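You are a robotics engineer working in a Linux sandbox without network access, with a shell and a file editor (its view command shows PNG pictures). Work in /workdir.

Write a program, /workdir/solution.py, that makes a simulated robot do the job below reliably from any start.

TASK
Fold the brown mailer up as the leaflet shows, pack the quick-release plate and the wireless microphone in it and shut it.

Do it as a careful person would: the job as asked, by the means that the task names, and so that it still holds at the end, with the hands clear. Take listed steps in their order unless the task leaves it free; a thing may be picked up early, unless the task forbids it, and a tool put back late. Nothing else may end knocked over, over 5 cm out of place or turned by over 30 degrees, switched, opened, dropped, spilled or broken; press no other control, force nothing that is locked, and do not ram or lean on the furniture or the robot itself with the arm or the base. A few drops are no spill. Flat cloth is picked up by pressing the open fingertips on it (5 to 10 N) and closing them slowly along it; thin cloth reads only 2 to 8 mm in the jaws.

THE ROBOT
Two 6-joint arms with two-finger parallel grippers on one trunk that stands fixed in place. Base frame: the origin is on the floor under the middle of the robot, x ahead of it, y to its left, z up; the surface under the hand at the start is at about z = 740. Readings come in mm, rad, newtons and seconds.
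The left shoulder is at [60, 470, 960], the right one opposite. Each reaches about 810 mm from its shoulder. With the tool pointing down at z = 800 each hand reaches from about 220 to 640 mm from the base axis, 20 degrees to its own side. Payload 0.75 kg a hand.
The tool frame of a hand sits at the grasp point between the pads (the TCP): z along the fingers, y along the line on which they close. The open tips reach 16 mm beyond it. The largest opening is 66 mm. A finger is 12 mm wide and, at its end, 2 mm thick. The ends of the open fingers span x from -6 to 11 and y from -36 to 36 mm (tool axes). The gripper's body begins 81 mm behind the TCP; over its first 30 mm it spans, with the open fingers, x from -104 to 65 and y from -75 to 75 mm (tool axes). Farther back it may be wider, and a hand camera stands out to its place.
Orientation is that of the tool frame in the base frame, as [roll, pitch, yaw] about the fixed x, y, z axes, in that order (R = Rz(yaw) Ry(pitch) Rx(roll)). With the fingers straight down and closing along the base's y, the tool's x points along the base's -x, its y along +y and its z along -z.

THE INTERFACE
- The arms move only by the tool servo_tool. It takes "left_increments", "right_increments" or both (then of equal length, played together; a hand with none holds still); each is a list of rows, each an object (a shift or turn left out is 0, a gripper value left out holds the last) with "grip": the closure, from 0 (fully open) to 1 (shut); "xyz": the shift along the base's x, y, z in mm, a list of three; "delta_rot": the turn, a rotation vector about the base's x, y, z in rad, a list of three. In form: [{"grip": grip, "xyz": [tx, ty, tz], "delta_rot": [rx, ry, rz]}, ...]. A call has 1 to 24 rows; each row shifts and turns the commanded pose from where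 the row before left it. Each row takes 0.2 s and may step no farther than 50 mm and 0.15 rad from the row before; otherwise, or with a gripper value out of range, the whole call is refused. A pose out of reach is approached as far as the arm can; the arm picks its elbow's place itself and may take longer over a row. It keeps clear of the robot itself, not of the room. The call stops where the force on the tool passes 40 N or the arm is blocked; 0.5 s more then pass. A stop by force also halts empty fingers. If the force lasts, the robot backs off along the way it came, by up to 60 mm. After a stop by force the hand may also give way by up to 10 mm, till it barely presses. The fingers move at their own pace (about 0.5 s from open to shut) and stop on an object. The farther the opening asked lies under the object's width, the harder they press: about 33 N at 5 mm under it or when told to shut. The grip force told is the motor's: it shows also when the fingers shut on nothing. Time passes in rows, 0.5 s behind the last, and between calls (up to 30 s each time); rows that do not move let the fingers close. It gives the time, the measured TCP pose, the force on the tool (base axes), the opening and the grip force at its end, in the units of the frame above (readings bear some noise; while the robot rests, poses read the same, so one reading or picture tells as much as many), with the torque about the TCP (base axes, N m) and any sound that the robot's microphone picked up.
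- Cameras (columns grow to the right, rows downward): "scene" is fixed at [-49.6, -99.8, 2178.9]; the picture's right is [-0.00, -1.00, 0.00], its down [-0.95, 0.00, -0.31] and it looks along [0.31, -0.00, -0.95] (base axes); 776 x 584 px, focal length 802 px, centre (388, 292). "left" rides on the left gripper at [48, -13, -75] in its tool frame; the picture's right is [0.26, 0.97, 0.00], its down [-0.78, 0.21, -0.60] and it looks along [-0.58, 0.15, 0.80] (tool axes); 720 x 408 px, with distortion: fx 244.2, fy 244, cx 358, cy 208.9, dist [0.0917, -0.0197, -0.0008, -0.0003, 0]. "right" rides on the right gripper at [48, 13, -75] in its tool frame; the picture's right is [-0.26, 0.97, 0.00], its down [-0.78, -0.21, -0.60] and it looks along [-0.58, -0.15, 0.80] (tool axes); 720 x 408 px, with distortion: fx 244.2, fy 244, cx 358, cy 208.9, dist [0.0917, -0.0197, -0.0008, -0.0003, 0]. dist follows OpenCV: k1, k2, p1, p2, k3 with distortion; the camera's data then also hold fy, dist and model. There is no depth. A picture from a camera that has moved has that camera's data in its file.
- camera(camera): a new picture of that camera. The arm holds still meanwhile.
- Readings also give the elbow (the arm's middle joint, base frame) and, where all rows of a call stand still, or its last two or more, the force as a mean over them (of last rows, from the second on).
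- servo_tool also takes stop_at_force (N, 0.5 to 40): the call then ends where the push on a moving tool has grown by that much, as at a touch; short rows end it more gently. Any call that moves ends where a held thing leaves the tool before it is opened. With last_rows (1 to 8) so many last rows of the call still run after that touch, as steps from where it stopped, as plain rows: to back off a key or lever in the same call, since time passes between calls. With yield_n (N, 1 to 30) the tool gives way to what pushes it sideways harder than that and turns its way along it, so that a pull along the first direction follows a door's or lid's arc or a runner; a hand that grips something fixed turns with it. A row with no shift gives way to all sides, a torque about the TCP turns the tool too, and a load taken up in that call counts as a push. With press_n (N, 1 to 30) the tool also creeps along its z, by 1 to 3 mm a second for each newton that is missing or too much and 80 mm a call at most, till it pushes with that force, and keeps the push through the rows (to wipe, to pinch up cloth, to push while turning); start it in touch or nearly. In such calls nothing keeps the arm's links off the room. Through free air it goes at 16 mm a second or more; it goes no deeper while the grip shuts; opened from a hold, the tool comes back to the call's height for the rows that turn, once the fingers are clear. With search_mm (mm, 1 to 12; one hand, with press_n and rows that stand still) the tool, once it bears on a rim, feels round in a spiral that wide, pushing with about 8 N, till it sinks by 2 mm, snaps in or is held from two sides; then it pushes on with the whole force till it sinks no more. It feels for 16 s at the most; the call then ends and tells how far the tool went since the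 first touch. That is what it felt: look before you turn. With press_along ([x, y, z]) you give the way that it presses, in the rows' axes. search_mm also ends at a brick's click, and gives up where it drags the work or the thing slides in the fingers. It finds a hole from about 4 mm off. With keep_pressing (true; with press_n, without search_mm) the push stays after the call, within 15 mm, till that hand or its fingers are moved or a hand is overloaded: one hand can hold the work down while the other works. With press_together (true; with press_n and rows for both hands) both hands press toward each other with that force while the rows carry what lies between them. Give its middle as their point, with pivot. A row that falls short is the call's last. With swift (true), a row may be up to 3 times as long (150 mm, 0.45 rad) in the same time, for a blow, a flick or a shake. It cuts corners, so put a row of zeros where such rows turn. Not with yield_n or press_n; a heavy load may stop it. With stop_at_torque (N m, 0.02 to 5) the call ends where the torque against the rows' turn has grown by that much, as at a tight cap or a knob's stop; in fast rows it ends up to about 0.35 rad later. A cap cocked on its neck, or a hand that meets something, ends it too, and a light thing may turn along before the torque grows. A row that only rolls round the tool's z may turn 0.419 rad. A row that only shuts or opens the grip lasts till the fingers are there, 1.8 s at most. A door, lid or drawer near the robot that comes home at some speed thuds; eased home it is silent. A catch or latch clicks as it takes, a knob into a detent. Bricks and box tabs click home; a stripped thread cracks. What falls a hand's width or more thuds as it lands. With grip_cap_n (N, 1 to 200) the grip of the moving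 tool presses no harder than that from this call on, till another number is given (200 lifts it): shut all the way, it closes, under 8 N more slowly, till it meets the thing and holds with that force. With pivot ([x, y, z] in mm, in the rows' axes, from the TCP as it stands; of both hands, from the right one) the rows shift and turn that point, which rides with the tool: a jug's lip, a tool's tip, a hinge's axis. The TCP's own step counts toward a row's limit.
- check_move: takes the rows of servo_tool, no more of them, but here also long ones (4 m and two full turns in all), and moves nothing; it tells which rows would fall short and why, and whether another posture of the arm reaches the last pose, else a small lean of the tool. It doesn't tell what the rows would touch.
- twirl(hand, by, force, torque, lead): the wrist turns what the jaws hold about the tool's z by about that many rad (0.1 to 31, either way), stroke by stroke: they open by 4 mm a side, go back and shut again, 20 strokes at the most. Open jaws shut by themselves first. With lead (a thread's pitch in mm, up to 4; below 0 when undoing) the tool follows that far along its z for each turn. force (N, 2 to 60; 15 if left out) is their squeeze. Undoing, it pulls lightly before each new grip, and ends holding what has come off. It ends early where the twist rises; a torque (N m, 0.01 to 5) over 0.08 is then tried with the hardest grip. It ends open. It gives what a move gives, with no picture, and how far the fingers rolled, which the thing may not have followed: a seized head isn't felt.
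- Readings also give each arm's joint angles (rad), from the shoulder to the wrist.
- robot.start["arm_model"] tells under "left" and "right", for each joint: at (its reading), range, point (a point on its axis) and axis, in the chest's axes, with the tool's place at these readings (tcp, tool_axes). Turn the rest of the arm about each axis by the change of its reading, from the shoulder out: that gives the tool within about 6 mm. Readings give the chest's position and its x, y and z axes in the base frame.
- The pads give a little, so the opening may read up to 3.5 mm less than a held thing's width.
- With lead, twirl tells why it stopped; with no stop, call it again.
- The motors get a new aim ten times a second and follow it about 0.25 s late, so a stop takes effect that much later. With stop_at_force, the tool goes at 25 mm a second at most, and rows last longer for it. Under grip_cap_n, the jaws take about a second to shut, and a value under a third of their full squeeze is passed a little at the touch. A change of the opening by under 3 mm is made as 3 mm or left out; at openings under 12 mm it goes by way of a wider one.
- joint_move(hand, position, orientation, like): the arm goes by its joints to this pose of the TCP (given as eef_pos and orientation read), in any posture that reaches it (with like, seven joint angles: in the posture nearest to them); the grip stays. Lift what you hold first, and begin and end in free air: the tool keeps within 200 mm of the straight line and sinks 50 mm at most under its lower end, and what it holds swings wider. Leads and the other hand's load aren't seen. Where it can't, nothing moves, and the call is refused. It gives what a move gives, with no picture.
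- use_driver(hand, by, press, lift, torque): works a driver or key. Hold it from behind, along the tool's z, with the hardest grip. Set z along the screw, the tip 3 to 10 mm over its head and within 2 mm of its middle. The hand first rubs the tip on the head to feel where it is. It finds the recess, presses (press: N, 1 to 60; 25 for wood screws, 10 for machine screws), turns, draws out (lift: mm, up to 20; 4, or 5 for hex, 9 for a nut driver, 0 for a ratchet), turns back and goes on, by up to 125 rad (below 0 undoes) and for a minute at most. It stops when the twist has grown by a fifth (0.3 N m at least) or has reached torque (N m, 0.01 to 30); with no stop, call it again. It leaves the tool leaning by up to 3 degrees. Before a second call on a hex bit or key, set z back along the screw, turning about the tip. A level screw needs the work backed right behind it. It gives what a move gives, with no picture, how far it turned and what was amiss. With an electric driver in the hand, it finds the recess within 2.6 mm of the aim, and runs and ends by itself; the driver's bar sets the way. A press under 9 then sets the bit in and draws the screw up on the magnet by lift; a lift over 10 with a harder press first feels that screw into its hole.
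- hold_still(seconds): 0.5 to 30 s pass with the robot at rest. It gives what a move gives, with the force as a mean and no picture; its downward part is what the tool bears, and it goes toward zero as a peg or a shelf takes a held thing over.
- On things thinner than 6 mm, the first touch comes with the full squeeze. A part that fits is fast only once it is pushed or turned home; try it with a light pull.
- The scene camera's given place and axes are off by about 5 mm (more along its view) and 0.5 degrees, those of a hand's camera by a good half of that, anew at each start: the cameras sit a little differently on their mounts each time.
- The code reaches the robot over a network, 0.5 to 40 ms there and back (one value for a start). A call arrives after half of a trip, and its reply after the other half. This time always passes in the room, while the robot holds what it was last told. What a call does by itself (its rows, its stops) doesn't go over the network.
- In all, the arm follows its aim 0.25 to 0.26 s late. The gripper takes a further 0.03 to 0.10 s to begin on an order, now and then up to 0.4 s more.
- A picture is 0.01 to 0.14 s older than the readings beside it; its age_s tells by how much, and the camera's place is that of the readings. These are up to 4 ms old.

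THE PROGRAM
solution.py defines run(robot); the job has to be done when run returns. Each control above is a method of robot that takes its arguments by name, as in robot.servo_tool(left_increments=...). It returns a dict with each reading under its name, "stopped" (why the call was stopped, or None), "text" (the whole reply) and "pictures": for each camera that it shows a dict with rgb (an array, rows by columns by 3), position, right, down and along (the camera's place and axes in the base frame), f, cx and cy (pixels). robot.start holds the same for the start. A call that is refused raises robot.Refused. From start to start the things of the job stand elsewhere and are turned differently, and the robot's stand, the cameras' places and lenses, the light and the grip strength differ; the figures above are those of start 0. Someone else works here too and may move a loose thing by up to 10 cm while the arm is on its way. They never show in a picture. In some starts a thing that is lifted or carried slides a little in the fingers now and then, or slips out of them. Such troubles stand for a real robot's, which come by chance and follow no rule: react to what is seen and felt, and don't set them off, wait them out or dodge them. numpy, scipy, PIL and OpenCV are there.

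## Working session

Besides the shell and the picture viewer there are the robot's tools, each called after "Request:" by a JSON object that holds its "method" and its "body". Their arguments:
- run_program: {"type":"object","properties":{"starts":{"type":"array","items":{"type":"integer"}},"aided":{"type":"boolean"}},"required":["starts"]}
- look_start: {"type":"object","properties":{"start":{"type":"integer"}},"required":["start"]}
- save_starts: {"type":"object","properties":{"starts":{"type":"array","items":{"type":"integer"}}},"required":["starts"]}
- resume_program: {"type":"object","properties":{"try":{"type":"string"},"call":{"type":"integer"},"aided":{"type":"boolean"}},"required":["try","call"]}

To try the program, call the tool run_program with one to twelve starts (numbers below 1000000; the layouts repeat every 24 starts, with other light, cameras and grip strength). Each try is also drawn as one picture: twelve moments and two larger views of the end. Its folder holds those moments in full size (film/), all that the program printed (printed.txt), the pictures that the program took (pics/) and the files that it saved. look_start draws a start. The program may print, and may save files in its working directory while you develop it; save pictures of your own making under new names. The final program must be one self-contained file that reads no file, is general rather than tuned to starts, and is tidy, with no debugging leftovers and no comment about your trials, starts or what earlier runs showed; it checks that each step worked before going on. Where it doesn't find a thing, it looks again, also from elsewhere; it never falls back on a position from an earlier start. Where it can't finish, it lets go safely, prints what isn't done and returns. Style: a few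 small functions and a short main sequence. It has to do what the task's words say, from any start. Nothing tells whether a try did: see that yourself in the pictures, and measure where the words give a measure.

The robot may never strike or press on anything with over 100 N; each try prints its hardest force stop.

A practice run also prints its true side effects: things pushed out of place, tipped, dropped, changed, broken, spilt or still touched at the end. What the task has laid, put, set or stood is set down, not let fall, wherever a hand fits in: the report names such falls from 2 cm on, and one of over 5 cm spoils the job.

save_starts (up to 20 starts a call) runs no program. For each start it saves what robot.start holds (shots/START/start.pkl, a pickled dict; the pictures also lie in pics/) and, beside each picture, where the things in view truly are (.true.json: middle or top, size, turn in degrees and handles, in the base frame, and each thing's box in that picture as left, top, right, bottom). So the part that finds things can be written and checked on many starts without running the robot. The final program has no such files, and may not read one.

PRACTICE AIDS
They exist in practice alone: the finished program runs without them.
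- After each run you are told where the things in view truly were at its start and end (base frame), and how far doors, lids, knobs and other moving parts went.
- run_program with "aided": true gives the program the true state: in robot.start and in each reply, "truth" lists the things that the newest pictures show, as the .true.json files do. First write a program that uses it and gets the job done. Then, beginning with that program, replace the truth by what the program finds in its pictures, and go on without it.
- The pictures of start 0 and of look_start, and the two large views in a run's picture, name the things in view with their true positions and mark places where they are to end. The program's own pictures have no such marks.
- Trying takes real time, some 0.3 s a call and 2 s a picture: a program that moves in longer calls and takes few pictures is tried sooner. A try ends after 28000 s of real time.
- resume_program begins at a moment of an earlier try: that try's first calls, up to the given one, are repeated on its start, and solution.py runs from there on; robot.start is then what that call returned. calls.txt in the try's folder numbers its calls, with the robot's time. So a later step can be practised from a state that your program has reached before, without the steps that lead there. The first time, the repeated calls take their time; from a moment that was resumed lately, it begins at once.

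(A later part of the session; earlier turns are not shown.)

Request:
{"method": "run_program", "body": {"starts": [487,492,493,313,316,311,483,496,498,305], "aided": true}}

```text
start 487: the program ran to its end; ended at 755 s after 462 calls; force stops 2, the hardest at 49 N; side effects: none; picture: runs/093_start487/film.png
truly, at the start (base frame, mm): brown mailer middle [300.0, -25.0, 741.0], turned -102.0 degrees; quick-release plate middle [489.0, 365.0, 748.0], turned -31.0 degrees; brown mailer inside top [304.0, -25.0, 743.0], turned -102.0 degrees; wireless microphone middle [382.0, -278.0, 749.0], turned 32.0 degrees; brown mailer right back ear middle [363.0, -164.0, 741.0], turned to 0.0 degrees (shut 90.0, open 0.0); brown mailer right outer wall middle [272.0, -152.0, 741.0], turned to 0.0 degrees (shut 90.0, open 0.0); brown mailer right wall top middle [265.0, -186.0, 741.0], turned to 0.0 degrees (shut 90.0, open 0.0); brown mailer left wall top middle [335.0, 137.0, 741.0], turned to 0.0 degrees (shut 90.0, open 0.0); brown mailer left outer wall middle [327.0, 103.0, 741.0], turned to 0.0 degrees (shut 90.0, open 0.0); brown mailer left inner wall middle [342.0, 170.0, 741.0], turned to 0.0 degrees (shut 90.0, open 0.0); brown mailer back wall middle [391.0, -44.0, 741.0], turned to -0.0 degrees (shut 90.0, open 0.0); brown mailer right inner wall middle [258.0, -219.0, 741.0], turned to 0.0 degrees (shut 90.0, open 0.0); brown mailer left front ear middle [236.0, 115.0, 741.0], turned to -0.0 degrees (shut 90.0, open 0.0); brown mailer left back ear middle [415.0, 76.0, 741.0], turned to 0.0 degrees (shut 90.0, open 0.0); brown mailer right lid wing middle [458.0, -172.0, 741.0], turned to 0.0 degrees (shut 90.0, open 0.0);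 brown mailer right front ear middle [184.0, -125.0, 741.0], turned to -0.0 degrees (shut 90.0, open 0.0)
truly, at the end (base frame, mm): brown mailer middle [400.0, 6.0, 741.0], turned -90.0 degrees; quick-release plate middle [395.0, 427.0, 748.0], turned -33.0 degrees; brown mailer inside top [404.0, 6.0, 743.0], turned -90.0 degrees; wireless microphone middle [393.0, -429.0, 749.0], turned 32.0 degrees; brown mailer left wall top middle [400.0, 101.0, 805.0], turned to 79.9 degrees (shut 90.0, open 0.0); brown mailer left lid wing middle [464.0, 116.0, 865.0], turned to 0.3 degrees (shut 90.0, open 0.0); brown mailer left outer wall middle [400.0, 104.0, 773.0], turned to 89.6 degrees (shut 90.0, open 0.0); brown mailer right wall top middle [400.0, -89.0, 805.0], turned to 79.8 degrees (shut 90.0, open 0.0); brown mailer right lid wing middle [464.0, -105.0, 865.0], turned to 0.3 degrees (shut 90.0, open 0.0); brown mailer left inner wall middle [400.0, 97.0, 775.0], turned to 99.4 degrees (shut 90.0, open 0.0); brown mailer right front ear middle [365.0, -89.0, 772.0], turned to 89.5 degrees (shut 90.0, open 0.0); brown mailer right outer wall middle [400.0, -93.0, 773.0], turned to 89.6 degrees (shut 90.0, open 0.0); brown mailer right inner wall middle [400.0, -86.0, 775.0], turned to 99.5 degrees (shut 90.0, open 0.0); leaflet middle [677.0, -273.0, 873.0], turned -106.0 degrees; brown mailer front wall middle [338.0, 6.0, 773.0], turned to 88.9 degrees (shut 90.0, open 0.0); brown mailer lid middle [464.0, 6.0, 864.0], turned to -0.1 degrees (shut 90.0, open 0.0)
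truly, parts that move: brown mailer right back ear turns from 90 (shut) to 0 (open) degrees: 0 at the start, -16.8 to 163.8 on the way, 89.5 at the end; brown mailer right outer wall turns from 90 (shut) to 0 (open) degrees: 0 at the start, -0.4 to 96 on the way, 89.6 at the end; brown mailer right wall top turns from 90 (shut) to 0 (open) degrees: 0 at the start, 0 to 92.7 on the way, 79.8 at the end; brown mailer left wall top turns from 90 (shut) to 0 (open) degrees: 0 at the start, 0 to 99.3 on the way, 79.9 at the end; brown mailer left outer wall turns from 90 (shut) to 0 (open) degrees: 0 at the start, -0.2 to 90.4 on the way, 89.6 at the end; brown mailer left inner wall turns from 90 (shut) to 0 (open) degrees: 0 at the start, 0 to 109.7 on the way, 99.4 at the end; brown mailer back wall turns from 90 (shut) to 0 (open) degrees: -0 at the start, -0.2 to 138.6 on the way, 88.9 at the end; brown mailer right inner wall turns from 90 (shut) to 0 (open) degrees: 0 at the start, 0 to 109.9 on the way, 99.5 at the end
Taking hold again: stopped in row 6 (left hand): the force on the tool passed its limit at 49 N (the readings are from after the stop); the commanded pose is now the measured one
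Taking hold again: stopped in row 8 (right hand): the force on the tool passed its limit at 42 N (the readings are from after the stop); the commanded pose is now the measured one

start 492: the program ran to its end; ended at 745 s after 467 calls; force stops 0; side effects: none; picture: runs/093_start492/film.png
truly, at the start (base frame, mm): brown mailer middle [286.0, 16.0, 741.0], turned -82.0 degrees; quick-release plate middle [406.0, 306.0, 748.0], turned 59.0 degrees; brown mailer inside top [290.0, 16.0, 743.0], turned -82.0 degrees; wireless microphone middle [340.0, -258.0, 749.0], turned 23.0 degrees; brown mailer right outer wall middle [305.0, -113.0, 741.0], turned to 0.0 degrees (shut 90.0, open 0.0); brown mailer right wall top middle [310.0, -147.0, 741.0], turned to 0.0 degrees (shut 90.0, open 0.0); brown mailer right inner wall middle [315.0, -181.0, 741.0], turned to 0.0 degrees (shut 90.0, open 0.0); brown mailer right back ear middle [395.0, -92.0, 741.0], turned to 0.0 degrees (shut 90.0, open 0.0); brown mailer right front ear middle [213.0, -119.0, 741.0], turned to -0.0 degrees (shut 90.0, open 0.0); brown mailer left back ear middle [359.0, 150.0, 741.0], turned to 0.0 degrees (shut 90.0, open 0.0); brown mailer left outer wall middle [267.0, 144.0, 741.0], turned to 0.0 degrees (shut 90.0, open 0.0); brown mailer left wall top middle [262.0, 179.0, 741.0], turned to 0.0 degrees (shut 90.0, open 0.0); brown mailer left inner wall middle [257.0, 213.0, 741.0], turned to 0.0 degrees (shut 90.0, open 0.0); brown mailer back wall middle [378.0, 30.0, 741.0], turned to -0.0 degrees (shut 90.0, open 0.0); brown mailer right lid wing middle [486.0, -66.0, 741.0], turned to 0.0 degrees (shut 90.0, open 0.0); brown mailer front wall middle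 [194.0, 2.0, 741.0], turned to 0.0 degrees (shut 90.0, open 0.0)
truly, at the end (base frame, mm): brown mailer middle [407.0, 2.0, 741.0], turned -89.0 degrees; quick-release plate middle [396.0, 435.0, 748.0], turned -32.0 degrees; brown mailer inside top [411.0, 2.0, 743.0], turned -89.0 degrees; wireless microphone middle [398.0, -422.0, 749.0], turned 34.0 degrees; brown mailer left wall top middle [405.0, 97.0, 805.0], turned to 80.1 degrees (shut 90.0, open 0.0); brown mailer left lid wing middle [469.0, 113.0, 865.0], turned to 0.1 degrees (shut 90.0, open 0.0); brown mailer left outer wall middle [405.0, 100.0, 773.0], turned to 89.6 degrees (shut 90.0, open 0.0); brown mailer right wall top middle [408.0, -94.0, 805.0], turned to 86.0 degrees (shut 90.0, open 0.0); brown mailer right front ear middle [374.0, -94.0, 772.0], turned to 89.5 degrees (shut 90.0, open 0.0); brown mailer right lid wing middle [473.0, -108.0, 865.0], turned to 0.2 degrees (shut 90.0, open 0.0); brown mailer left inner wall middle [405.0, 93.0, 775.0], turned to 99.1 degrees (shut 90.0, open 0.0); brown mailer right outer wall middle [408.0, -97.0, 773.0], turned to 89.6 degrees (shut 90.0, open 0.0); brown mailer right inner wall middle [408.0, -90.0, 774.0], turned to 93.3 degrees (shut 90.0, open 0.0); brown mailer front wall middle [345.0, 1.0, 773.0], turned to 88.9 degrees (shut 90.0, open 0.0); brown mailer lid middle [471.0, 3.0, 864.0], turned to -0.6 degrees (shut 90.0, open 0.0); leaflet middle [709.0, -401.0, 873.0], turned -92.0 degrees
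truly, parts that move: brown mailer right outer wall turns from 90 (shut) to 0 (open) degrees: 0 at the start, -0.2 to 96.9 on the way, 89.6 at the end; brown mailer right wall top turns from 90 (shut) to 0 (open) degrees: 0 at the start, 0 to 98.1 on the way, 86 at the end; brown mailer right inner wall turns from 90 (shut) to 0 (open) degrees: 0 at the start, 0 to 109.5 on the way, 93.3 at the end; brown mailer right back ear turns from 90 (shut) to 0 (open) degrees: 0 at the start, -16.9 to 163.8 on the way, 89.5 at the end; brown mailer right front ear turns from 90 (shut) to 0 (open) degrees: -0 at the start, -16.9 to 169.8 on the way, 89.5 at the end; brown mailer left back ear turns from 90 (shut) to 0 (open) degrees: 0 at the start, -16.7 to 164.4 on the way, 89.5 at the end; brown mailer left outer wall turns from 90 (shut) to 0 (open) degrees: 0 at the start, -0.1 to 90.4 on the way, 89.6 at the end; brown mailer left wall top turns from 90 (shut) to 0 (open) degrees: 0 at the start, 0 to 98.4 on the way, 80.1 at the end
Backing off: a finger has landed on the quick-release plate

start 493: the program ran to its end; ended at 756 s after 482 calls; force stops 1, the hardest at 47 N; side effects: none; picture: runs/093_start493/film.png
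truly, at the start (base frame, mm): brown mailer middle [287.0, -17.0, 741.0], turned -85.0 degrees; quick-release plate middle [507.0, 217.0, 748.0], turned 1.0 degrees; brown mailer inside top [291.0, -17.0, 743.0], turned -85.0 degrees; wireless microphone middle [451.0, -298.0, 749.0], turned 132.0 degrees; brown mailer left back ear middle [367.0, 113.0, 741.0], turned to 0.0 degrees (shut 90.0, open 0.0); brown mailer left outer wall middle [275.0, 112.0, 741.0], turned to 0.0 degrees (shut 90.0, open 0.0); brown mailer left wall top middle [272.0, 147.0, 741.0], turned to 0.0 degrees (shut 90.0, open 0.0); brown mailer right inner wall middle [305.0, -215.0, 741.0], turned to 0.0 degrees (shut 90.0, open 0.0); brown mailer right wall top middle [302.0, -181.0, 741.0], turned to 0.0 degrees (shut 90.0, open 0.0); brown mailer back wall middle [380.0, -9.0, 741.0], turned to -0.0 degrees (shut 90.0, open 0.0); brown mailer left inner wall middle [269.0, 181.0, 741.0], turned to 0.0 degrees (shut 90.0, open 0.0); brown mailer right outer wall middle [298.0, -147.0, 741.0], turned to 0.0 degrees (shut 90.0, open 0.0); brown mailer right back ear middle [389.0, -131.0, 741.0], turned to 0.0 degrees (shut 90.0, open 0.0); brown mailer left lid wing middle [461.0, 110.0, 741.0], turned to 0.0 degrees (shut 90.0, open 0.0); brown mailer left front ear middle [184.0, 97.0, 741.0], turned to -0.0 degrees (shut 90.0, open 0.0); brown mailer lid middle [470.0, 0.0, 741.0], turned to -0.0 degrees (shut 90.0, open 0.0)
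truly, at the end (base frame, mm): brown mailer middle [396.0, 9.0, 741.0], turned -93.0 degrees; quick-release plate middle [388.0, 428.0, 748.0], turned -33.0 degrees; brown mailer inside top [400.0, 9.0, 743.0], turned -93.0 degrees; wireless microphone middle [388.0, -433.0, 749.0], turned -147.0 degrees; brown mailer left wall top middle [401.0, 104.0, 805.0], turned to 79.7 degrees (shut 90.0, open 0.0); brown mailer left lid wing middle [465.0, 116.0, 865.0], turned to 0.1 degrees (shut 90.0, open 0.0); brown mailer left outer wall middle [401.0, 107.0, 773.0], turned to 89.6 degrees (shut 90.0, open 0.0); brown mailer right lid wing middle [453.0, -105.0, 865.0], turned to 0.4 degrees (shut 90.0, open 0.0); brown mailer right wall top middle [391.0, -86.0, 805.0], turned to 80.1 degrees (shut 90.0, open 0.0); brown mailer left inner wall middle [400.0, 100.0, 775.0], turned to 99.6 degrees (shut 90.0, open 0.0); brown mailer right front ear middle [356.0, -84.0, 772.0], turned to 89.5 degrees (shut 90.0, open 0.0); brown mailer right outer wall middle [391.0, -90.0, 773.0], turned to 89.6 degrees (shut 90.0, open 0.0); brown mailer right inner wall middle [391.0, -82.0, 775.0], turned to 99.2 degrees (shut 90.0, open 0.0); brown mailer front wall middle [334.0, 12.0, 773.0], turned to 89.0 degrees (shut 90.0, open 0.0); brown mailer lid middle [459.0, 6.0, 864.0], turned to -0.2 degrees (shut 90.0, open 0.0); brown mailer tuck flap middle [461.0, 5.0, 952.0], turned to -0.0 degrees (shut 90.0, open 0.0)
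truly, parts that move: brown mailer left back ear turns from 90 (shut) to 0 (open) degrees: 0 at the start, -17 to 165.1 on the way, 89.5 at the end; brown mailer left outer wall turns from 90 (shut) to 0 (open) degrees: 0 at the start, -0.1 to 90.4 on the way, 89.6 at the end; brown mailer left wall top turns from 90 (shut) to 0 (open) degrees: 0 at the start, 0 to 98.3 on the way, 79.7 at the end; brown mailer right inner wall turns from 90 (shut) to 0 (open) degrees: 0 at the start, 0 to 108.5 on the way, 99.2 at the end; brown mailer right wall top turns from 90 (shut) to 0 (open) degrees: 0 at the start, 0 to 94 on the way, 80.1 at the end; brown mailer back wall turns from 90 (shut) to 0 (open) degrees: -0 at the start, -0.2 to 139.1 on the way, 89.1 at the end; brown mailer left inner wall turns from 90 (shut) to 0 (open) degrees: 0 at the start, 0 to 108.3 on the way, 99.6 at the end; brown mailer right outer wall turns from 90 (shut) to 0 (open) degrees: 0 at the start, -0.1 to 96.2 on the way, 89.6 at the end
Backing off: the item is not in the fingers
Taking hold again: stopped in row 7 (left hand): the force on the tool passed its limit at 47 N (the readings are from after the stop); the commanded pose is now the measured one
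Taking hold again: stopped in row 1 (left hand): the force on the tool changed by as much as was asked; the commanded pose now lies on the row's line, as far along as the tool got

start 313: the program ran to its end; ended at 791 s after 509 calls; force stops 1, the hardest at 48 N; side effects: none; picture: runs/093_start313/film.png
truly, at the start (base frame, mm): brown mailer middle [294.0, -19.0, 741.0], turned -104.0 degrees; quick-release plate middle [388.0, 267.0, 748.0], turned -168.0 degrees; brown mailer inside top [298.0, -20.0, 743.0], turned -104.0 degrees; wireless microphone middle [448.0, -438.0, 749.0], turned 165.0 degrees; brown mailer right lid wing middle [448.0, -171.0, 741.0], turned to 0.0 degrees (shut 90.0, open 0.0); brown mailer right back ear middle [354.0, -160.0, 741.0], turned to 0.0 degrees (shut 90.0, open 0.0); brown mailer right inner wall middle [247.0, -213.0, 741.0], turned to 0.0 degrees (shut 90.0, open 0.0); brown mailer right wall top middle [255.0, -180.0, 741.0], turned to 0.0 degrees (shut 90.0, open 0.0); brown mailer right outer wall middle [264.0, -146.0, 741.0], turned to 0.0 degrees (shut 90.0, open 0.0); brown mailer left outer wall middle [325.0, 107.0, 741.0], turned to 0.0 degrees (shut 90.0, open 0.0); brown mailer left front ear middle [234.0, 121.0, 741.0], turned to -0.0 degrees (shut 90.0, open 0.0); brown mailer front wall middle [204.0, 2.0, 741.0], turned to 0.0 degrees (shut 90.0, open 0.0); brown mailer left wall top middle [333.0, 141.0, 741.0], turned to 0.0 degrees (shut 90.0, open 0.0); brown mailer left inner wall middle [341.0, 174.0, 741.0], turned to 0.0 degrees (shut 90.0, open 0.0); brown mailer lid middle [473.0, -63.0, 741.0], turned to -0.0 degrees (shut 90.0, open 0.0); leaflet middle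 [635.0, -442.0, 873.0], turned -87.0 degrees
truly, at the end (base frame, mm): brown mailer middle [399.0, 14.0, 741.0], turned -93.0 degrees; quick-release plate middle [391.0, 432.0, 748.0], turned 147.0 degrees; brown mailer inside top [403.0, 14.0, 743.0], turned -93.0 degrees; wireless microphone middle [394.0, -426.0, 749.0], turned -149.0 degrees; brown mailer left wall top middle [404.0, 109.0, 805.0], turned to 81.3 degrees (shut 90.0, open 0.0); brown mailer left lid wing middle [468.0, 121.0, 865.0], turned to 0.1 degrees (shut 90.0, open 0.0); brown mailer left outer wall middle [404.0, 112.0, 773.0], turned to 89.6 degrees (shut 90.0, open 0.0); brown mailer left inner wall middle [404.0, 105.0, 775.0], turned to 98.0 degrees (shut 90.0, open 0.0); brown mailer right lid wing middle [457.0, -99.0, 865.0], turned to 1.1 degrees (shut 90.0, open 0.0); brown mailer right wall top middle [395.0, -81.0, 805.0], turned to 81.4 degrees (shut 90.0, open 0.0); brown mailer right front ear middle [360.0, -80.0, 772.0], turned to 89.5 degrees (shut 90.0, open 0.0); brown mailer right outer wall middle [395.0, -85.0, 773.0], turned to 89.6 degrees (shut 90.0, open 0.0); brown mailer right inner wall middle [395.0, -77.0, 775.0], turned to 97.8 degrees (shut 90.0, open 0.0); leaflet middle [635.0, -442.0, 873.0], turned -87.0 degrees; brown mailer front wall middle [337.0, 17.0, 773.0], turned to 88.8 degrees (shut 90.0, open 0.0); brown mailer lid middle [463.0, 11.0, 864.0], turned to 0.1 degrees (shut 90.0, open 0.0)
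truly, parts that move: brown mailer right lid wing turns from 90 (shut) to 0 (open) degrees: 0 at the start, 0 to 1.4 on the way, 1.1 at the end; brown mailer right back ear turns from 90 (shut) to 0 (open) degrees: 0 at the start, -16.7 to 165.8 on the way, 89.5 at the end; brown mailer right inner wall turns from 90 (shut) to 0 (open) degrees: 0 at the start, 0 to 109.5 on the way, 97.8 at the end; brown mailer right wall top turns from 90 (shut) to 0 (open) degrees: 0 at the start, 0 to 92 on the way, 81.4 at the end; brown mailer right outer wall turns from 90 (shut) to 0 (open) degrees: 0 at the start, -0.1 to 96.8 on the way, 89.6 at the end; brown mailer left outer wall turns from 90 (shut) to 0 (open) degrees: 0 at the start, -0.3 to 90.4 on the way, 89.6 at the end; brown mailer left front ear turns from 90 (shut) to 0 (open) degrees: -0 at the start, -16.8 to 168.6 on the way, 89.5 at the end; brown mailer front wall turns from 90 (shut) to 0 (open) degrees: 0 at the start, 0 to 139 on the way, 88.8 at the end
Backing off: the quick-release plate is not where it should be
Backing off: the item is not in the fingers
Taking hold again: stopped in row 7 (left hand): the force on the tool passed its limit at 48 N (the readings are from after the stop); the commanded pose is now the measured one

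start 316: the program ran to its end; ended at 797 s after 456 calls; force stops 2, the hardest at 49 N; side effects: none; picture: runs/093_start316/film.png
truly, at the start (base frame, mm): brown mailer middle [281.0, -4.0, 741.0], turned -73.0 degrees; quick-release plate middle [632.0, 256.0, 748.0], turned 3.0 degrees; brown mailer inside top [285.0, -3.0, 743.0], turned -73.0 degrees; wireless microphone middle [381.0, -326.0, 749.0], turned -113.0 degrees; brown mailer right inner wall middle [338.0, -195.0, 741.0], turned to 0.0 degrees (shut 90.0, open 0.0); brown mailer right wall top middle [329.0, -162.0, 741.0], turned to 0.0 degrees (shut 90.0, open 0.0); brown mailer right outer wall middle [319.0, -129.0, 741.0], turned to 0.0 degrees (shut 90.0, open 0.0); brown mailer right back ear middle [404.0, -95.0, 741.0], turned to 0.0 degrees (shut 90.0, open 0.0); brown mailer right front ear middle [228.0, -148.0, 741.0], turned to -0.0 degrees (shut 90.0, open 0.0); brown mailer right lid wing middle [491.0, -57.0, 741.0], turned to 0.0 degrees (shut 90.0, open 0.0); brown mailer back wall middle [371.0, 22.0, 741.0], turned to -0.0 degrees (shut 90.0, open 0.0); brown mailer front wall middle [193.0, -31.0, 741.0], turned to 0.0 degrees (shut 90.0, open 0.0); brown mailer lid middle [458.0, 48.0, 741.0], turned to -0.0 degrees (shut 90.0, open 0.0); folded teal t-shirt middle [329.0, 1009.0, 771.0], turned -89.0 degrees; folded teal t-shirt middle [320.0, 1012.0, 750.0], turned -91.0 degrees; brown mailer tuck flap middle [542.0, 74.0, 741.0], turned to -0.0 degrees (shut 90.0, open 0.0)
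truly, at the end (base frame, mm): brown mailer middle [404.0, 14.0, 741.0], turned -91.0 degrees; quick-release plate middle [397.0, 429.0, 748.0], turned -33.0 degrees; brown mailer inside top [408.0, 14.0, 743.0], turned -91.0 degrees; wireless microphone middle [399.0, -429.0, 749.0], turned -146.0 degrees; brown mailer left wall top middle [406.0, 110.0, 805.0], turned to 79.4 degrees (shut 90.0, open 0.0); brown mailer left lid wing middle [470.0, 124.0, 865.0], turned to 0.2 degrees (shut 90.0, open 0.0); brown mailer left outer wall middle [406.0, 113.0, 773.0], turned to 89.6 degrees (shut 90.0, open 0.0); brown mailer left inner wall middle [406.0, 106.0, 775.0], turned to 99.9 degrees (shut 90.0, open 0.0); brown mailer left back ear middle [441.0, 109.0, 772.0], turned to 89.5 degrees (shut 90.0, open 0.0); brown mailer right wall top middle [403.0, -81.0, 805.0], turned to 80.2 degrees (shut 90.0, open 0.0); brown mailer right lid wing middle [466.0, -97.0, 865.0], turned to 0.7 degrees (shut 90.0, open 0.0); brown mailer right front ear middle [368.0, -80.0, 772.0], turned to 89.5 degrees (shut 90.0, open 0.0); brown mailer right outer wall middle [403.0, -84.0, 773.0], turned to 89.6 degrees (shut 90.0, open 0.0); brown mailer right inner wall middle [403.0, -77.0, 775.0], turned to 99.0 degrees (shut 90.0, open 0.0); brown mailer front wall middle [342.0, 16.0, 773.0], turned to 88.9 degrees (shut 90.0, open 0.0); brown mailer lid middle [468.0, 13.0, 864.0], turned to 0.1 degrees (shut 90.0, open 0.0)
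truly, parts that move: brown mailer right inner wall turns from 90 (shut) to 0 (open) degrees: 0 at the start, 0 to 109.4 on the way, 99 at the end; brown mailer right wall top turns from 90 (shut) to 0 (open) degrees: 0 at the start, 0 to 98.2 on the way, 80.2 at the end; brown mailer right outer wall turns from 90 (shut) to 0 (open) degrees: 0 at the start, -0.1 to 96.3 on the way, 89.6 at the end; brown mailer right back ear turns from 90 (shut) to 0 (open) degrees: 0 at the start, -16.9 to 165.8 on the way, 89.5 at the end; brown mailer right front ear turns from 90 (shut) to 0 (open) degrees: -0 at the start, -16.6 to 169.9 on the way, 89.5 at the end; brown mailer right lid wing turns from 90 (shut) to 0 (open) degrees: 0 at the start, 0 to 0.9 on the way, 0.7 at the end; brown mailer back wall turns from 90 (shut) to 0 (open) degrees: -0 at the start, -0.3 to 138.4 on the way, 88.9 at the end; brown mailer front wall turns from 90 (shut) to 0 (open) degrees: 0 at the start, 0 to 139.9 on the way, 88.9 at the end
Taking hold again: stopped in row 6 (left hand): the force on the tool passed its limit at 49 N (the readings are from after the stop); the commanded pose is now the measured one
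Taking hold again: stopped in row 7 (right hand): the force on the tool passed its limit at 44 N (the readings are from after the stop); the commanded pose is now the measured one

start 311: the program ran to its end; ended at 734 s after 450 calls; force stops 0; side effects: none; picture: runs/093_start311/film.png
truly, at the start (base frame, mm): brown mailer middle [345.0, -53.0, 741.0], turned -77.0 degrees; quick-release plate middle [568.0, 166.0, 748.0], turned 88.0 degrees; brown mailer inside top [349.0, -52.0, 743.0], turned -77.0 degrees; wireless microphone middle [495.0, -396.0, 749.0], turned 46.0 degrees; brown mailer right inner wall middle [390.0, -247.0, 741.0], turned to 0.0 degrees (shut 90.0, open 0.0); brown mailer right wall top middle [382.0, -213.0, 741.0], turned to 0.0 degrees (shut 90.0, open 0.0); brown mailer left outer wall middle [315.0, 74.0, 741.0], turned to 0.0 degrees (shut 90.0, open 0.0); brown mailer left back ear middle [406.0, 87.0, 741.0], turned to 0.0 degrees (shut 90.0, open 0.0); brown mailer left wall top middle [307.0, 107.0, 741.0], turned to 0.0 degrees (shut 90.0, open 0.0); brown mailer right outer wall middle [374.0, -180.0, 741.0], turned to 0.0 degrees (shut 90.0, open 0.0); brown mailer left inner wall middle [299.0, 141.0, 741.0], turned to 0.0 degrees (shut 90.0, open 0.0); brown mailer right back ear middle [462.0, -151.0, 741.0], turned to 0.0 degrees (shut 90.0, open 0.0); brown mailer left front ear middle [227.0, 45.0, 741.0], turned to -0.0 degrees (shut 90.0, open 0.0); brown mailer back wall middle [435.0, -32.0, 741.0], turned to -0.0 degrees (shut 90.0, open 0.0); brown mailer right front ear middle [283.0, -193.0, 741.0], turned to -0.0 degrees (shut 90.0, open 0.0); brown mailer left lid wing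 middle [500.0, 97.0, 741.0], turned to 0.0 degrees (shut 90.0, open 0.0)
truly, at the end (base frame, mm): brown mailer middle [410.0, 2.0, 741.0], turned -91.0 degrees; quick-release plate middle [398.0, 427.0, 748.0], turned -32.0 degrees; brown mailer inside top [414.0, 2.0, 743.0], turned -91.0 degrees; wireless microphone middle [396.0, -429.0, 749.0], turned 33.0 degrees; brown mailer right wall top middle [408.0, -93.0, 805.0], turned to 86.7 degrees (shut 90.0, open 0.0); brown mailer right lid wing middle [471.0, -109.0, 865.0], turned to 0.3 degrees (shut 90.0, open 0.0); brown mailer right front ear middle [374.0, -92.0, 772.0], turned to 89.5 degrees (shut 90.0, open 0.0); brown mailer left wall top middle [412.0, 97.0, 805.0], turned to 80.0 degrees (shut 90.0, open 0.0); brown mailer right outer wall middle [408.0, -96.0, 773.0], turned to 89.6 degrees (shut 90.0, open 0.0); brown mailer left lid wing middle [476.0, 111.0, 865.0], turned to 0.2 degrees (shut 90.0, open 0.0); brown mailer left outer wall middle [412.0, 101.0, 773.0], turned to 89.6 degrees (shut 90.0, open 0.0); brown mailer right inner wall middle [408.0, -89.0, 774.0], turned to 92.7 degrees (shut 90.0, open 0.0); brown mailer left inner wall middle [412.0, 94.0, 775.0], turned to 99.3 degrees (shut 90.0, open 0.0); brown mailer front wall middle [348.0, 4.0, 773.0], turned to 89.1 degrees (shut 90.0, open 0.0); brown mailer lid middle [474.0, 1.0, 864.0], turned to 0.1 degrees (shut 90.0, open 0.0); brown mailer tuck flap middle [475.0, 1.0, 952.0], turned to -0.0 degrees (shut 90.0, open 0.0)
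truly, parts that move: brown mailer right inner wall turns from 90 (shut) to 0 (open) degrees: 0 at the start, 0 to 108.5 on the way, 92.7 at the end; brown mailer right wall top turns from 90 (shut) to 0 (open) degrees: 0 at the start, 0 to 98.1 on the way, 86.7 at the end; brown mailer left outer wall turns from 90 (shut) to 0 (open) degrees: 0 at the start, -0.1 to 90.4 on the way, 89.6 at the end; brown mailer left back ear turns from 90 (shut) to 0 (open) degrees: 0 at the start, -16.8 to 164.4 on the way, 89.5 at the end; brown mailer left wall top turns from 90 (shut) to 0 (open) degrees: 0 at the start, -0.1 to 98.2 on the way, 80 at the end; brown mailer right outer wall turns from 90 (shut) to 0 (open) degrees: 0 at the start, -0.1 to 95.3 on the way, 89.6 at the end; brown mailer left inner wall turns from 90 (shut) to 0 (open) degrees: 0 at the start, 0 to 109.7 on the way, 99.3 at the end; brown mailer right back ear turns from 90 (shut) to 0 (open) degrees: 0 at the start, -17.2 to 165.6 on the way, 89.5 at the end

start 483: the program ran to its end; ended at 779 s after 454 calls; force stops 1, the hardest at 40 N; side effects: none; picture: runs/093_start483/film.png
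truly, at the start (base frame, mm): brown mailer middle [323.0, -104.0, 741.0], turned -87.0 degrees; quick-release plate middle [510.0, 250.0, 748.0], turned -156.0 degrees; brown mailer inside top [327.0, -104.0, 743.0], turned -87.0 degrees; wireless microphone middle [474.0, -288.0, 749.0], turned -93.0 degrees; brown mailer right outer wall middle [330.0, -234.0, 741.0], turned to 0.0 degrees (shut 90.0, open 0.0); brown mailer right wall top middle [331.0, -268.0, 741.0], turned to 0.0 degrees (shut 90.0, open 0.0); brown mailer right inner wall middle [333.0, -303.0, 741.0], turned to 0.0 degrees (shut 90.0, open 0.0); brown mailer right back ear middle [421.0, -221.0, 741.0], turned to 0.0 degrees (shut 90.0, open 0.0); brown mailer right front ear middle [238.0, -231.0, 741.0], turned to -0.0 degrees (shut 90.0, open 0.0); brown mailer back wall middle [416.0, -99.0, 741.0], turned to -0.0 degrees (shut 90.0, open 0.0); brown mailer front wall middle [230.0, -109.0, 741.0], turned to 0.0 degrees (shut 90.0, open 0.0); brown mailer left inner wall middle [312.0, 95.0, 741.0], turned to 0.0 degrees (shut 90.0, open 0.0); brown mailer right lid wing middle [514.0, -204.0, 741.0], turned to 0.0 degrees (shut 90.0, open 0.0); brown mailer left wall top middle [314.0, 61.0, 741.0], turned to 0.0 degrees (shut 90.0, open 0.0); brown mailer left outer wall middle [316.0, 26.0, 741.0], turned to 0.0 degrees (shut 90.0, open 0.0); brown mailer left back ear middle [408.0, 23.0, 741.0], turned to 0.0 degrees (shut 90.0, open 0.0)
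truly, at the end (base frame, mm): brown mailer middle [402.0, 1.0, 741.0], turned -93.0 degrees; quick-release plate middle [407.0, 424.0, 748.0], turned 148.0 degrees; brown mailer inside top [406.0, 1.0, 743.0], turned -93.0 degrees; wireless microphone middle [399.0, -427.0, 749.0], turned 32.0 degrees; brown mailer left inner wall middle [413.0, 198.0, 752.0], turned to 17.7 degrees (shut 90.0, open 0.0); brown mailer right wall top middle [394.0, -133.0, 797.0], turned to 39.2 degrees (shut 90.0, open 0.0); brown mailer left wall top middle [411.0, 166.0, 742.0], turned to 0.8 degrees (shut 90.0, open 0.0); brown mailer right inner wall middle [396.0, -103.0, 808.0], turned to 69.9 degrees (shut 90.0, open 0.0); brown mailer right outer wall middle [395.0, -115.0, 767.0], turned to 54.9 degrees (shut 90.0, open 0.0); brown mailer left front ear middle [362.0, 107.0, 778.0], turned to 71.3 degrees (shut 90.0, open 0.0); brown mailer right front ear middle [352.0, -93.0, 779.0], turned to 86.6 degrees (shut 90.0, open 0.0); brown mailer left outer wall middle [409.0, 131.0, 742.0], turned to 0.4 degrees (shut 90.0, open 0.0); brown mailer right back ear middle [444.0, -99.0, 780.0], turned to 84.0 degrees (shut 90.0, open 0.0); brown mailer right lid wing middle [507.0, -115.0, 855.0], turned to -1.5 degrees (shut 90.0, open 0.0); brown mailer left back ear middle [458.0, 104.0, 779.0], turned to 65.4 degrees (shut 90.0, open 0.0); brown mailer left lid wing middle [519.0, 105.0, 855.0], turned to 0.5 degrees (shut 90.0, open 0.0)
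truly, parts that move: brown mailer right outer wall turns from 90 (shut) to 0 (open) degrees: 0 at the start, -0.1 to 95.9 on the way, 54.9 at the end; brown mailer right wall top turns from 90 (shut) to 0 (open) degrees: 0 at the start, 0 to 71.7 on the way, 39.2 at the end; brown mailer right inner wall turns from 90 (shut) to 0 (open) degrees: 0 at the start, 0 to 118.7 on the way, 69.9 at the end; brown mailer right back ear turns from 90 (shut) to 0 (open) degrees: 0 at the start, -17.3 to 165.7 on the way, 84 at the end; brown mailer right front ear turns from 90 (shut) to 0 (open) degrees: -0 at the start, -16.8 to 170.9 on the way, 86.6 at the end; brown mailer back wall turns from 90 (shut) to 0 (open) degrees: -0 at the start, -0.3 to 138 on the way, 67 at the end; brown mailer front wall turns from 90 (shut) to 0 (open) degrees: 0 at the start, 0 to 139.8 on the way, 72.2 at the end; brown mailer left inner wall turns from 90 (shut) to 0 (open) degrees: 0 at the start, -0.1 to 43 on the way, 17.7 at the end
Taking hold again: stopped in row 1 (right hand): the force on the tool changed by as much as was asked; the commanded pose now lies on the row's line, as far along as the tool got
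Taking hold again: stopped in row 2 (left hand): the force on the tool passed its limit at 40 N (the readings are from after the stop); the commanded pose is now the measured one
FAIL lockR the side does not lock

start 496: the program ran to its end; ended at 782 s after 454 calls; force stops 1, the hardest at 48 N; side effects: none; picture: runs/093_start496/film.png
truly, at the start (base frame, mm): brown mailer middle [349.0, 15.0, 741.0], turned -63.0 degrees; quick-release plate middle [568.0, 307.0, 748.0], turned -68.0 degrees; brown mailer inside top [353.0, 17.0, 743.0], turned -63.0 degrees; wireless microphone middle [546.0, -235.0, 749.0], turned -74.0 degrees; brown mailer left back ear middle [376.0, 166.0, 741.0], turned to 0.0 degrees (shut 90.0, open 0.0); brown mailer left lid wing middle [465.0, 197.0, 741.0], turned to 0.0 degrees (shut 90.0, open 0.0); brown mailer left outer wall middle [291.0, 131.0, 741.0], turned to 0.0 degrees (shut 90.0, open 0.0); brown mailer left wall top middle [275.0, 163.0, 741.0], turned to 0.0 degrees (shut 90.0, open 0.0); brown mailer left inner wall middle [260.0, 193.0, 741.0], turned to 0.0 degrees (shut 90.0, open 0.0); brown mailer right front ear middle [322.0, -135.0, 741.0], turned to -0.0 degrees (shut 90.0, open 0.0); brown mailer back wall middle [432.0, 57.0, 741.0], turned to -0.0 degrees (shut 90.0, open 0.0); brown mailer right outer wall middle [407.0, -101.0, 741.0], turned to 0.0 degrees (shut 90.0, open 0.0); brown mailer lid middle [514.0, 98.0, 741.0], turned to -0.0 degrees (shut 90.0, open 0.0); brown mailer right wall top middle [423.0, -132.0, 741.0], turned to 0.0 degrees (shut 90.0, open 0.0); brown mailer right inner wall middle [438.0, -163.0, 741.0], turned to 0.0 degrees (shut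 90.0, open 0.0); brown mailer front wall middle [266.0, -26.0, 741.0], turned to 0.0 degrees (shut 90.0, open 0.0)
truly, at the end (base frame, mm): brown mailer middle [392.0, 4.0, 741.0], turned -93.0 degrees; quick-release plate middle [386.0, 434.0, 748.0], turned -33.0 degrees; brown mailer inside top [396.0, 3.0, 743.0], turned -93.0 degrees; wireless microphone middle [397.0, -429.0, 749.0], turned 33.0 degrees; brown mailer left inner wall middle [401.0, 201.0, 753.0], turned to 17.3 degrees (shut 90.0, open 0.0); brown mailer left wall top middle [399.0, 168.0, 742.0], turned to 1.0 degrees (shut 90.0, open 0.0); brown mailer right wall top middle [386.0, -130.0, 797.0], turned to 38.5 degrees (shut 90.0, open 0.0); brown mailer left outer wall middle [398.0, 133.0, 742.0], turned to 0.7 degrees (shut 90.0, open 0.0); brown mailer left front ear middle [351.0, 102.0, 779.0], turned to 86.7 degrees (shut 90.0, open 0.0); brown mailer right inner wall middle [387.0, -100.0, 808.0], turned to 70.7 degrees (shut 90.0, open 0.0); brown mailer right outer wall middle [387.0, -113.0, 768.0], turned to 55.1 degrees (shut 90.0, open 0.0); brown mailer right front ear middle [343.0, -91.0, 779.0], turned to 86.5 degrees (shut 90.0, open 0.0); brown mailer left back ear middle [445.0, 99.0, 780.0], turned to 84.0 degrees (shut 90.0, open 0.0); brown mailer right back ear middle [436.0, -96.0, 780.0], turned to 85.2 degrees (shut 90.0, open 0.0); brown mailer right lid wing middle [499.0, -112.0, 855.0], turned to -1.0 degrees (shut 90.0, open 0.0); brown mailer left lid wing middle [509.0, 109.0, 855.0], turned to 0.1 degrees (shut 90.0, open 0.0)
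truly, parts that move: brown mailer left back ear turns from 90 (shut) to 0 (open) degrees: 0 at the start, -17.1 to 165.9 on the way, 84 at the end; brown mailer left lid wing turns from 90 (shut) to 0 (open) degrees: 0 at the start, 0 to 0.2 on the way, 0.1 at the end; brown mailer left outer wall turns from 90 (shut) to 0 (open) degrees: 0 at the start, -0.1 to 1.7 on the way, 0.7 at the end; brown mailer left wall top turns from 90 (shut) to 0 (open) degrees: 0 at the start, 0 to 13.3 on the way, 1 at the end; brown mailer left inner wall turns from 90 (shut) to 0 (open) degrees: 0 at the start, 0 to 42 on the way, 17.3 at the end; brown mailer right front ear turns from 90 (shut) to 0 (open) degrees: -0 at the start, -17 to 169.9 on the way, 86.5 at the end; brown mailer back wall turns from 90 (shut) to 0 (open) degrees: -0 at the start, -0.3 to 138.7 on the way, 66.4 at the end; brown mailer right outer wall turns from 90 (shut) to 0 (open) degrees: 0 at the start, -0.1 to 96.2 on the way, 55.1 at the end
Taking hold again: stopped in row 6 (left hand): the force on the tool passed its limit at 48 N (the readings are from after the stop); the commanded pose is now the measured one
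FAIL lockR the side does not lock

start 498: the program ran to its end; ended at 851 s after 528 calls; force stops 1, the hardest at 52 N; side effects: none; picture: runs/093_start498/film.png
truly, at the start (base frame, mm): brown mailer middle [362.0, -87.0, 741.0], turned -71.0 degrees; quick-release plate middle [555.0, 177.0, 748.0], turned -87.0 degrees; brown mailer inside top [366.0, -86.0, 743.0], turned -71.0 degrees; wireless microphone middle [568.0, -228.0, 749.0], turned 86.0 degrees; brown mailer right outer wall middle [403.0, -210.0, 741.0], turned to 0.0 degrees (shut 90.0, open 0.0); brown mailer right wall top middle [415.0, -243.0, 741.0], turned to 0.0 degrees (shut 90.0, open 0.0); brown mailer right front ear middle [314.0, -232.0, 741.0], turned to -0.0 degrees (shut 90.0, open 0.0); brown mailer right inner wall middle [426.0, -276.0, 741.0], turned to 0.0 degrees (shut 90.0, open 0.0); brown mailer right back ear middle [488.0, -174.0, 741.0], turned to 0.0 degrees (shut 90.0, open 0.0); brown mailer left inner wall middle [299.0, 102.0, 741.0], turned to 0.0 degrees (shut 90.0, open 0.0); brown mailer front wall middle [274.0, -117.0, 741.0], turned to 0.0 degrees (shut 90.0, open 0.0); brown mailer left wall top middle [309.0, 69.0, 741.0], turned to 0.0 degrees (shut 90.0, open 0.0); brown mailer left outer wall middle [321.0, 36.0, 741.0], turned to 0.0 degrees (shut 90.0, open 0.0); brown mailer left front ear middle [236.0, 0.0, 741.0], turned to -0.0 degrees (shut 90.0, open 0.0); brown mailer back wall middle [450.0, -57.0, 741.0], turned to -0.0 degrees (shut 90.0, open 0.0); brown mailer left back ear middle [410.0, 58.0, 741.0], turned to 0.0 degrees (shut 90.0, open 0.0)
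truly, at the end (base frame, mm): brown mailer middle [403.0, 5.0, 741.0], turned -91.0 degrees; quick-release plate middle [387.0, 430.0, 748.0], turned 147.0 degrees; brown mailer inside top [407.0, 5.0, 743.0], turned -91.0 degrees; wireless microphone middle [391.0, -426.0, 749.0], turned -149.0 degrees; brown mailer left wall top middle [405.0, 100.0, 805.0], turned to 79.8 degrees (shut 90.0, open 0.0); brown mailer left lid wing middle [469.0, 114.0, 865.0], turned to 0.2 degrees (shut 90.0, open 0.0); brown mailer left outer wall middle [405.0, 103.0, 773.0], turned to 89.6 degrees (shut 90.0, open 0.0); brown mailer right wall top middle [402.0, -90.0, 805.0], turned to 80.4 degrees (shut 90.0, open 0.0); brown mailer right lid wing middle [465.0, -107.0, 865.0], turned to 0.6 degrees (shut 90.0, open 0.0); brown mailer right front ear middle [367.0, -90.0, 772.0], turned to 89.5 degrees (shut 90.0, open 0.0); brown mailer left inner wall middle [405.0, 96.0, 775.0], turned to 99.4 degrees (shut 90.0, open 0.0); brown mailer right outer wall middle [402.0, -94.0, 773.0], turned to 89.6 degrees (shut 90.0, open 0.0); brown mailer right inner wall middle [402.0, -87.0, 775.0], turned to 98.9 degrees (shut 90.0, open 0.0); brown mailer front wall middle [341.0, 6.0, 773.0], turned to 89.3 degrees (shut 90.0, open 0.0); brown mailer lid middle [467.0, 4.0, 864.0], turned to -0.2 degrees (shut 90.0, open 0.0); brown mailer tuck flap middle [469.0, 4.0, 952.0], turned to -0.0 degrees (shut 90.0, open 0.0)
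truly, parts that move: brown mailer right outer wall turns from 90 (shut) to 0 (open) degrees: 0 at the start, -0.1 to 95.3 on the way, 89.6 at the end; brown mailer right wall top turns from 90 (shut) to 0 (open) degrees: 0 at the start, 0 to 98.3 on the way, 80.4 at the end; brown mailer right front ear turns from 90 (shut) to 0 (open) degrees: -0 at the start, -16.6 to 169.1 on the way, 89.5 at the end; brown mailer right inner wall turns from 90 (shut) to 0 (open) degrees: 0 at the start, 0 to 110.6 on the way, 98.9 at the end; brown mailer right back ear turns from 90 (shut) to 0 (open) degrees: 0 at the start, -16.7 to 163.9 on the way, 89.5 at the end; brown mailer left inner wall turns from 90 (shut) to 0 (open) degrees: 0 at the start, -0.1 to 108.3 on the way, 99.4 at the end; brown mailer front wall turns from 90 (shut) to 0 (open) degrees: 0 at the start, 0 to 139.6 on the way, 89.3 at the end; brown mailer left wall top turns from 90 (shut) to 0 (open) degrees: 0 at the start, 0 to 98.2 on the way, 79.8 at the end
Taking hold again: stopped in row 7 (left hand): the force on the tool passed its limit at 52 N (the readings are from after the stop); the commanded pose is now the measured one
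Taking hold again: stopped in row 1 (left hand): the force on the tool changed by as much as was asked; the commanded pose now lies on the row's line, as far along as the tool got

start 305: the program ran to its end; ended at 707 s after 429 calls; force stops 1, the hardest at 46 N; side effects: none; picture: runs/093_start305/film.png
truly, at the start (base frame, mm): brown mailer middle [365.0, -16.0, 741.0], turned -59.0 degrees; quick-release plate middle [634.0, 241.0, 748.0], turned -171.0 degrees; brown mailer inside top [368.0, -13.0, 743.0], turned -59.0 degrees; wireless microphone middle [284.0, -228.0, 749.0], turned -3.0 degrees; brown mailer right front ear middle [349.0, -168.0, 741.0], turned to -0.0 degrees (shut 90.0, open 0.0); brown mailer front wall middle [285.0, -63.0, 741.0], turned to 0.0 degrees (shut 90.0, open 0.0); brown mailer right outer wall middle [432.0, -127.0, 741.0], turned to 0.0 degrees (shut 90.0, open 0.0); brown mailer right wall top middle [450.0, -157.0, 741.0], turned to 0.0 degrees (shut 90.0, open 0.0); brown mailer right inner wall middle [468.0, -186.0, 741.0], turned to 0.0 degrees (shut 90.0, open 0.0); brown mailer right back ear middle [506.0, -73.0, 741.0], turned to 0.0 degrees (shut 90.0, open 0.0); brown mailer left front ear middle [223.0, 42.0, 741.0], turned to -0.0 degrees (shut 90.0, open 0.0); brown mailer back wall middle [444.0, 33.0, 741.0], turned to -0.0 degrees (shut 90.0, open 0.0); brown mailer left outer wall middle [297.0, 96.0, 741.0], turned to 0.0 degrees (shut 90.0, open 0.0); brown mailer left wall top middle [279.0, 126.0, 741.0], turned to 0.0 degrees (shut 90.0, open 0.0); brown mailer left back ear middle [380.0, 137.0, 741.0], turned to 0.0 degrees (shut 90.0, open 0.0); brown mailer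 right lid wing middle [580.0, -14.0, 741.0], turned to 0.0 degrees (shut 90.0, open 0.0)
truly, at the end (base frame, mm): brown mailer middle [399.0, -3.0, 741.0], turned -91.0 degrees; quick-release plate middle [394.0, 421.0, 748.0], turned 147.0 degrees; brown mailer inside top [403.0, -3.0, 743.0], turned -91.0 degrees; wireless microphone middle [397.0, -437.0, 749.0], turned 33.0 degrees; brown mailer right wall top middle [397.0, -99.0, 805.0], turned to 88.8 degrees (shut 90.0, open 0.0); brown mailer right lid wing middle [460.0, -115.0, 865.0], turned to 0.4 degrees (shut 90.0, open 0.0); brown mailer right front ear middle [363.0, -98.0, 772.0], turned to 89.5 degrees (shut 90.0, open 0.0); brown mailer right outer wall middle [397.0, -102.0, 773.0], turned to 89.6 degrees (shut 90.0, open 0.0); brown mailer left wall top middle [401.0, 92.0, 805.0], turned to 80.7 degrees (shut 90.0, open 0.0); brown mailer right inner wall middle [397.0, -95.0, 774.0], turned to 90.5 degrees (shut 90.0, open 0.0); brown mailer left lid wing middle [465.0, 106.0, 865.0], turned to 0.2 degrees (shut 90.0, open 0.0); brown mailer left outer wall middle [401.0, 95.0, 773.0], turned to 89.6 degrees (shut 90.0, open 0.0); brown mailer left inner wall middle [401.0, 88.0, 775.0], turned to 98.6 degrees (shut 90.0, open 0.0); brown mailer front wall middle [337.0, -2.0, 773.0], turned to 89.0 degrees (shut 90.0, open 0.0); brown mailer lid middle [462.0, -5.0, 864.0], turned to -0.1 degrees (shut 90.0, open 0.0); brown mailer tuck flap middle [464.0, -5.0, 952.0], turned to -0.0 degrees (shut 90.0, open 0.0)
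truly, parts that move: brown mailer right front ear turns from 90 (shut) to 0 (open) degrees: -0 at the start, -16.9 to 168.7 on the way, 89.5 at the end; brown mailer front wall turns from 90 (shut) to 0 (open) degrees: 0 at the start, -0.2 to 139.3 on the way, 89 at the end; brown mailer right outer wall turns from 90 (shut) to 0 (open) degrees: 0 at the start, -0.2 to 96 on the way, 89.6 at the end; brown mailer right wall top turns from 90 (shut) to 0 (open) degrees: 0 at the start, 0 to 98.4 on the way, 88.8 at the end; brown mailer right inner wall turns from 90 (shut) to 0 (open) degrees: 0 at the start, 0 to 108 on the way, 90.5 at the end; brown mailer right back ear turns from 90 (shut) to 0 (open) degrees: 0 at the start, -17.1 to 167.7 on the way, 89.5 at the end; brown mailer left front ear turns from 90 (shut) to 0 (open) degrees: -0 at the start, -16 to 170.5 on the way, 89.5 at the end; brown mailer back wall turns from 90 (shut) to 0 (open) degrees: -0 at the start, -0.3 to 139 on the way, 89.3 at the end
Taking hold again: stopped in row 6 (left hand): the force on the tool passed its limit at 46 N (the readings are from after the stop); the commanded pose is now the measured one
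```

```bash
cd /workdir && export OMP_NUM_THREADS=1 OPENBLAS_NUM_THREADS=1 && cat src/[a-f]_*.py > solution.py && python3 smoke.py 0 1 && cp solution.py v/final_094.py; diff v/final_088.py solution.py; wc -l solution.py
```

```text
The mailer is folded, packed and shut.
calls 415
1155c1155,1159
<     """Pinches the rolled wall shut, in several bites if its tabs drag on the floor."""
---
>     """Pinches the rolled wall shut, in several bites if its tabs drag on the floor or a bite is stopped.
> 
>     The jaws stay round the wall meanwhile, as it would spring open and catch on them.
>     """
>     hold = {helper: [rig.arms[helper].goal] for helper in rig.working - {hand}}
1157,1159c1161,1168
<         rig.move(box.paths(hand, on_side(80, z, 0, 21), on_rim(z, 10), *[on_rim(z)] * 3), step=5, squeeze=4)
<         if 6 < rig.width(hand) < 14:
<             return
---
>         try:
>             rig.move(box.paths(hand, on_side(80, z, 0, 21), on_rim(z, 10), *[on_rim(z)] * 3), step=5, squeeze=4)
>         except Snag as snag:
>             print("Taking hold again:", snag)
>             rig.move(hold)
>         else:
>             if 6 < rig.width(hand) < 14:
>                 return
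1555 solution.py
```

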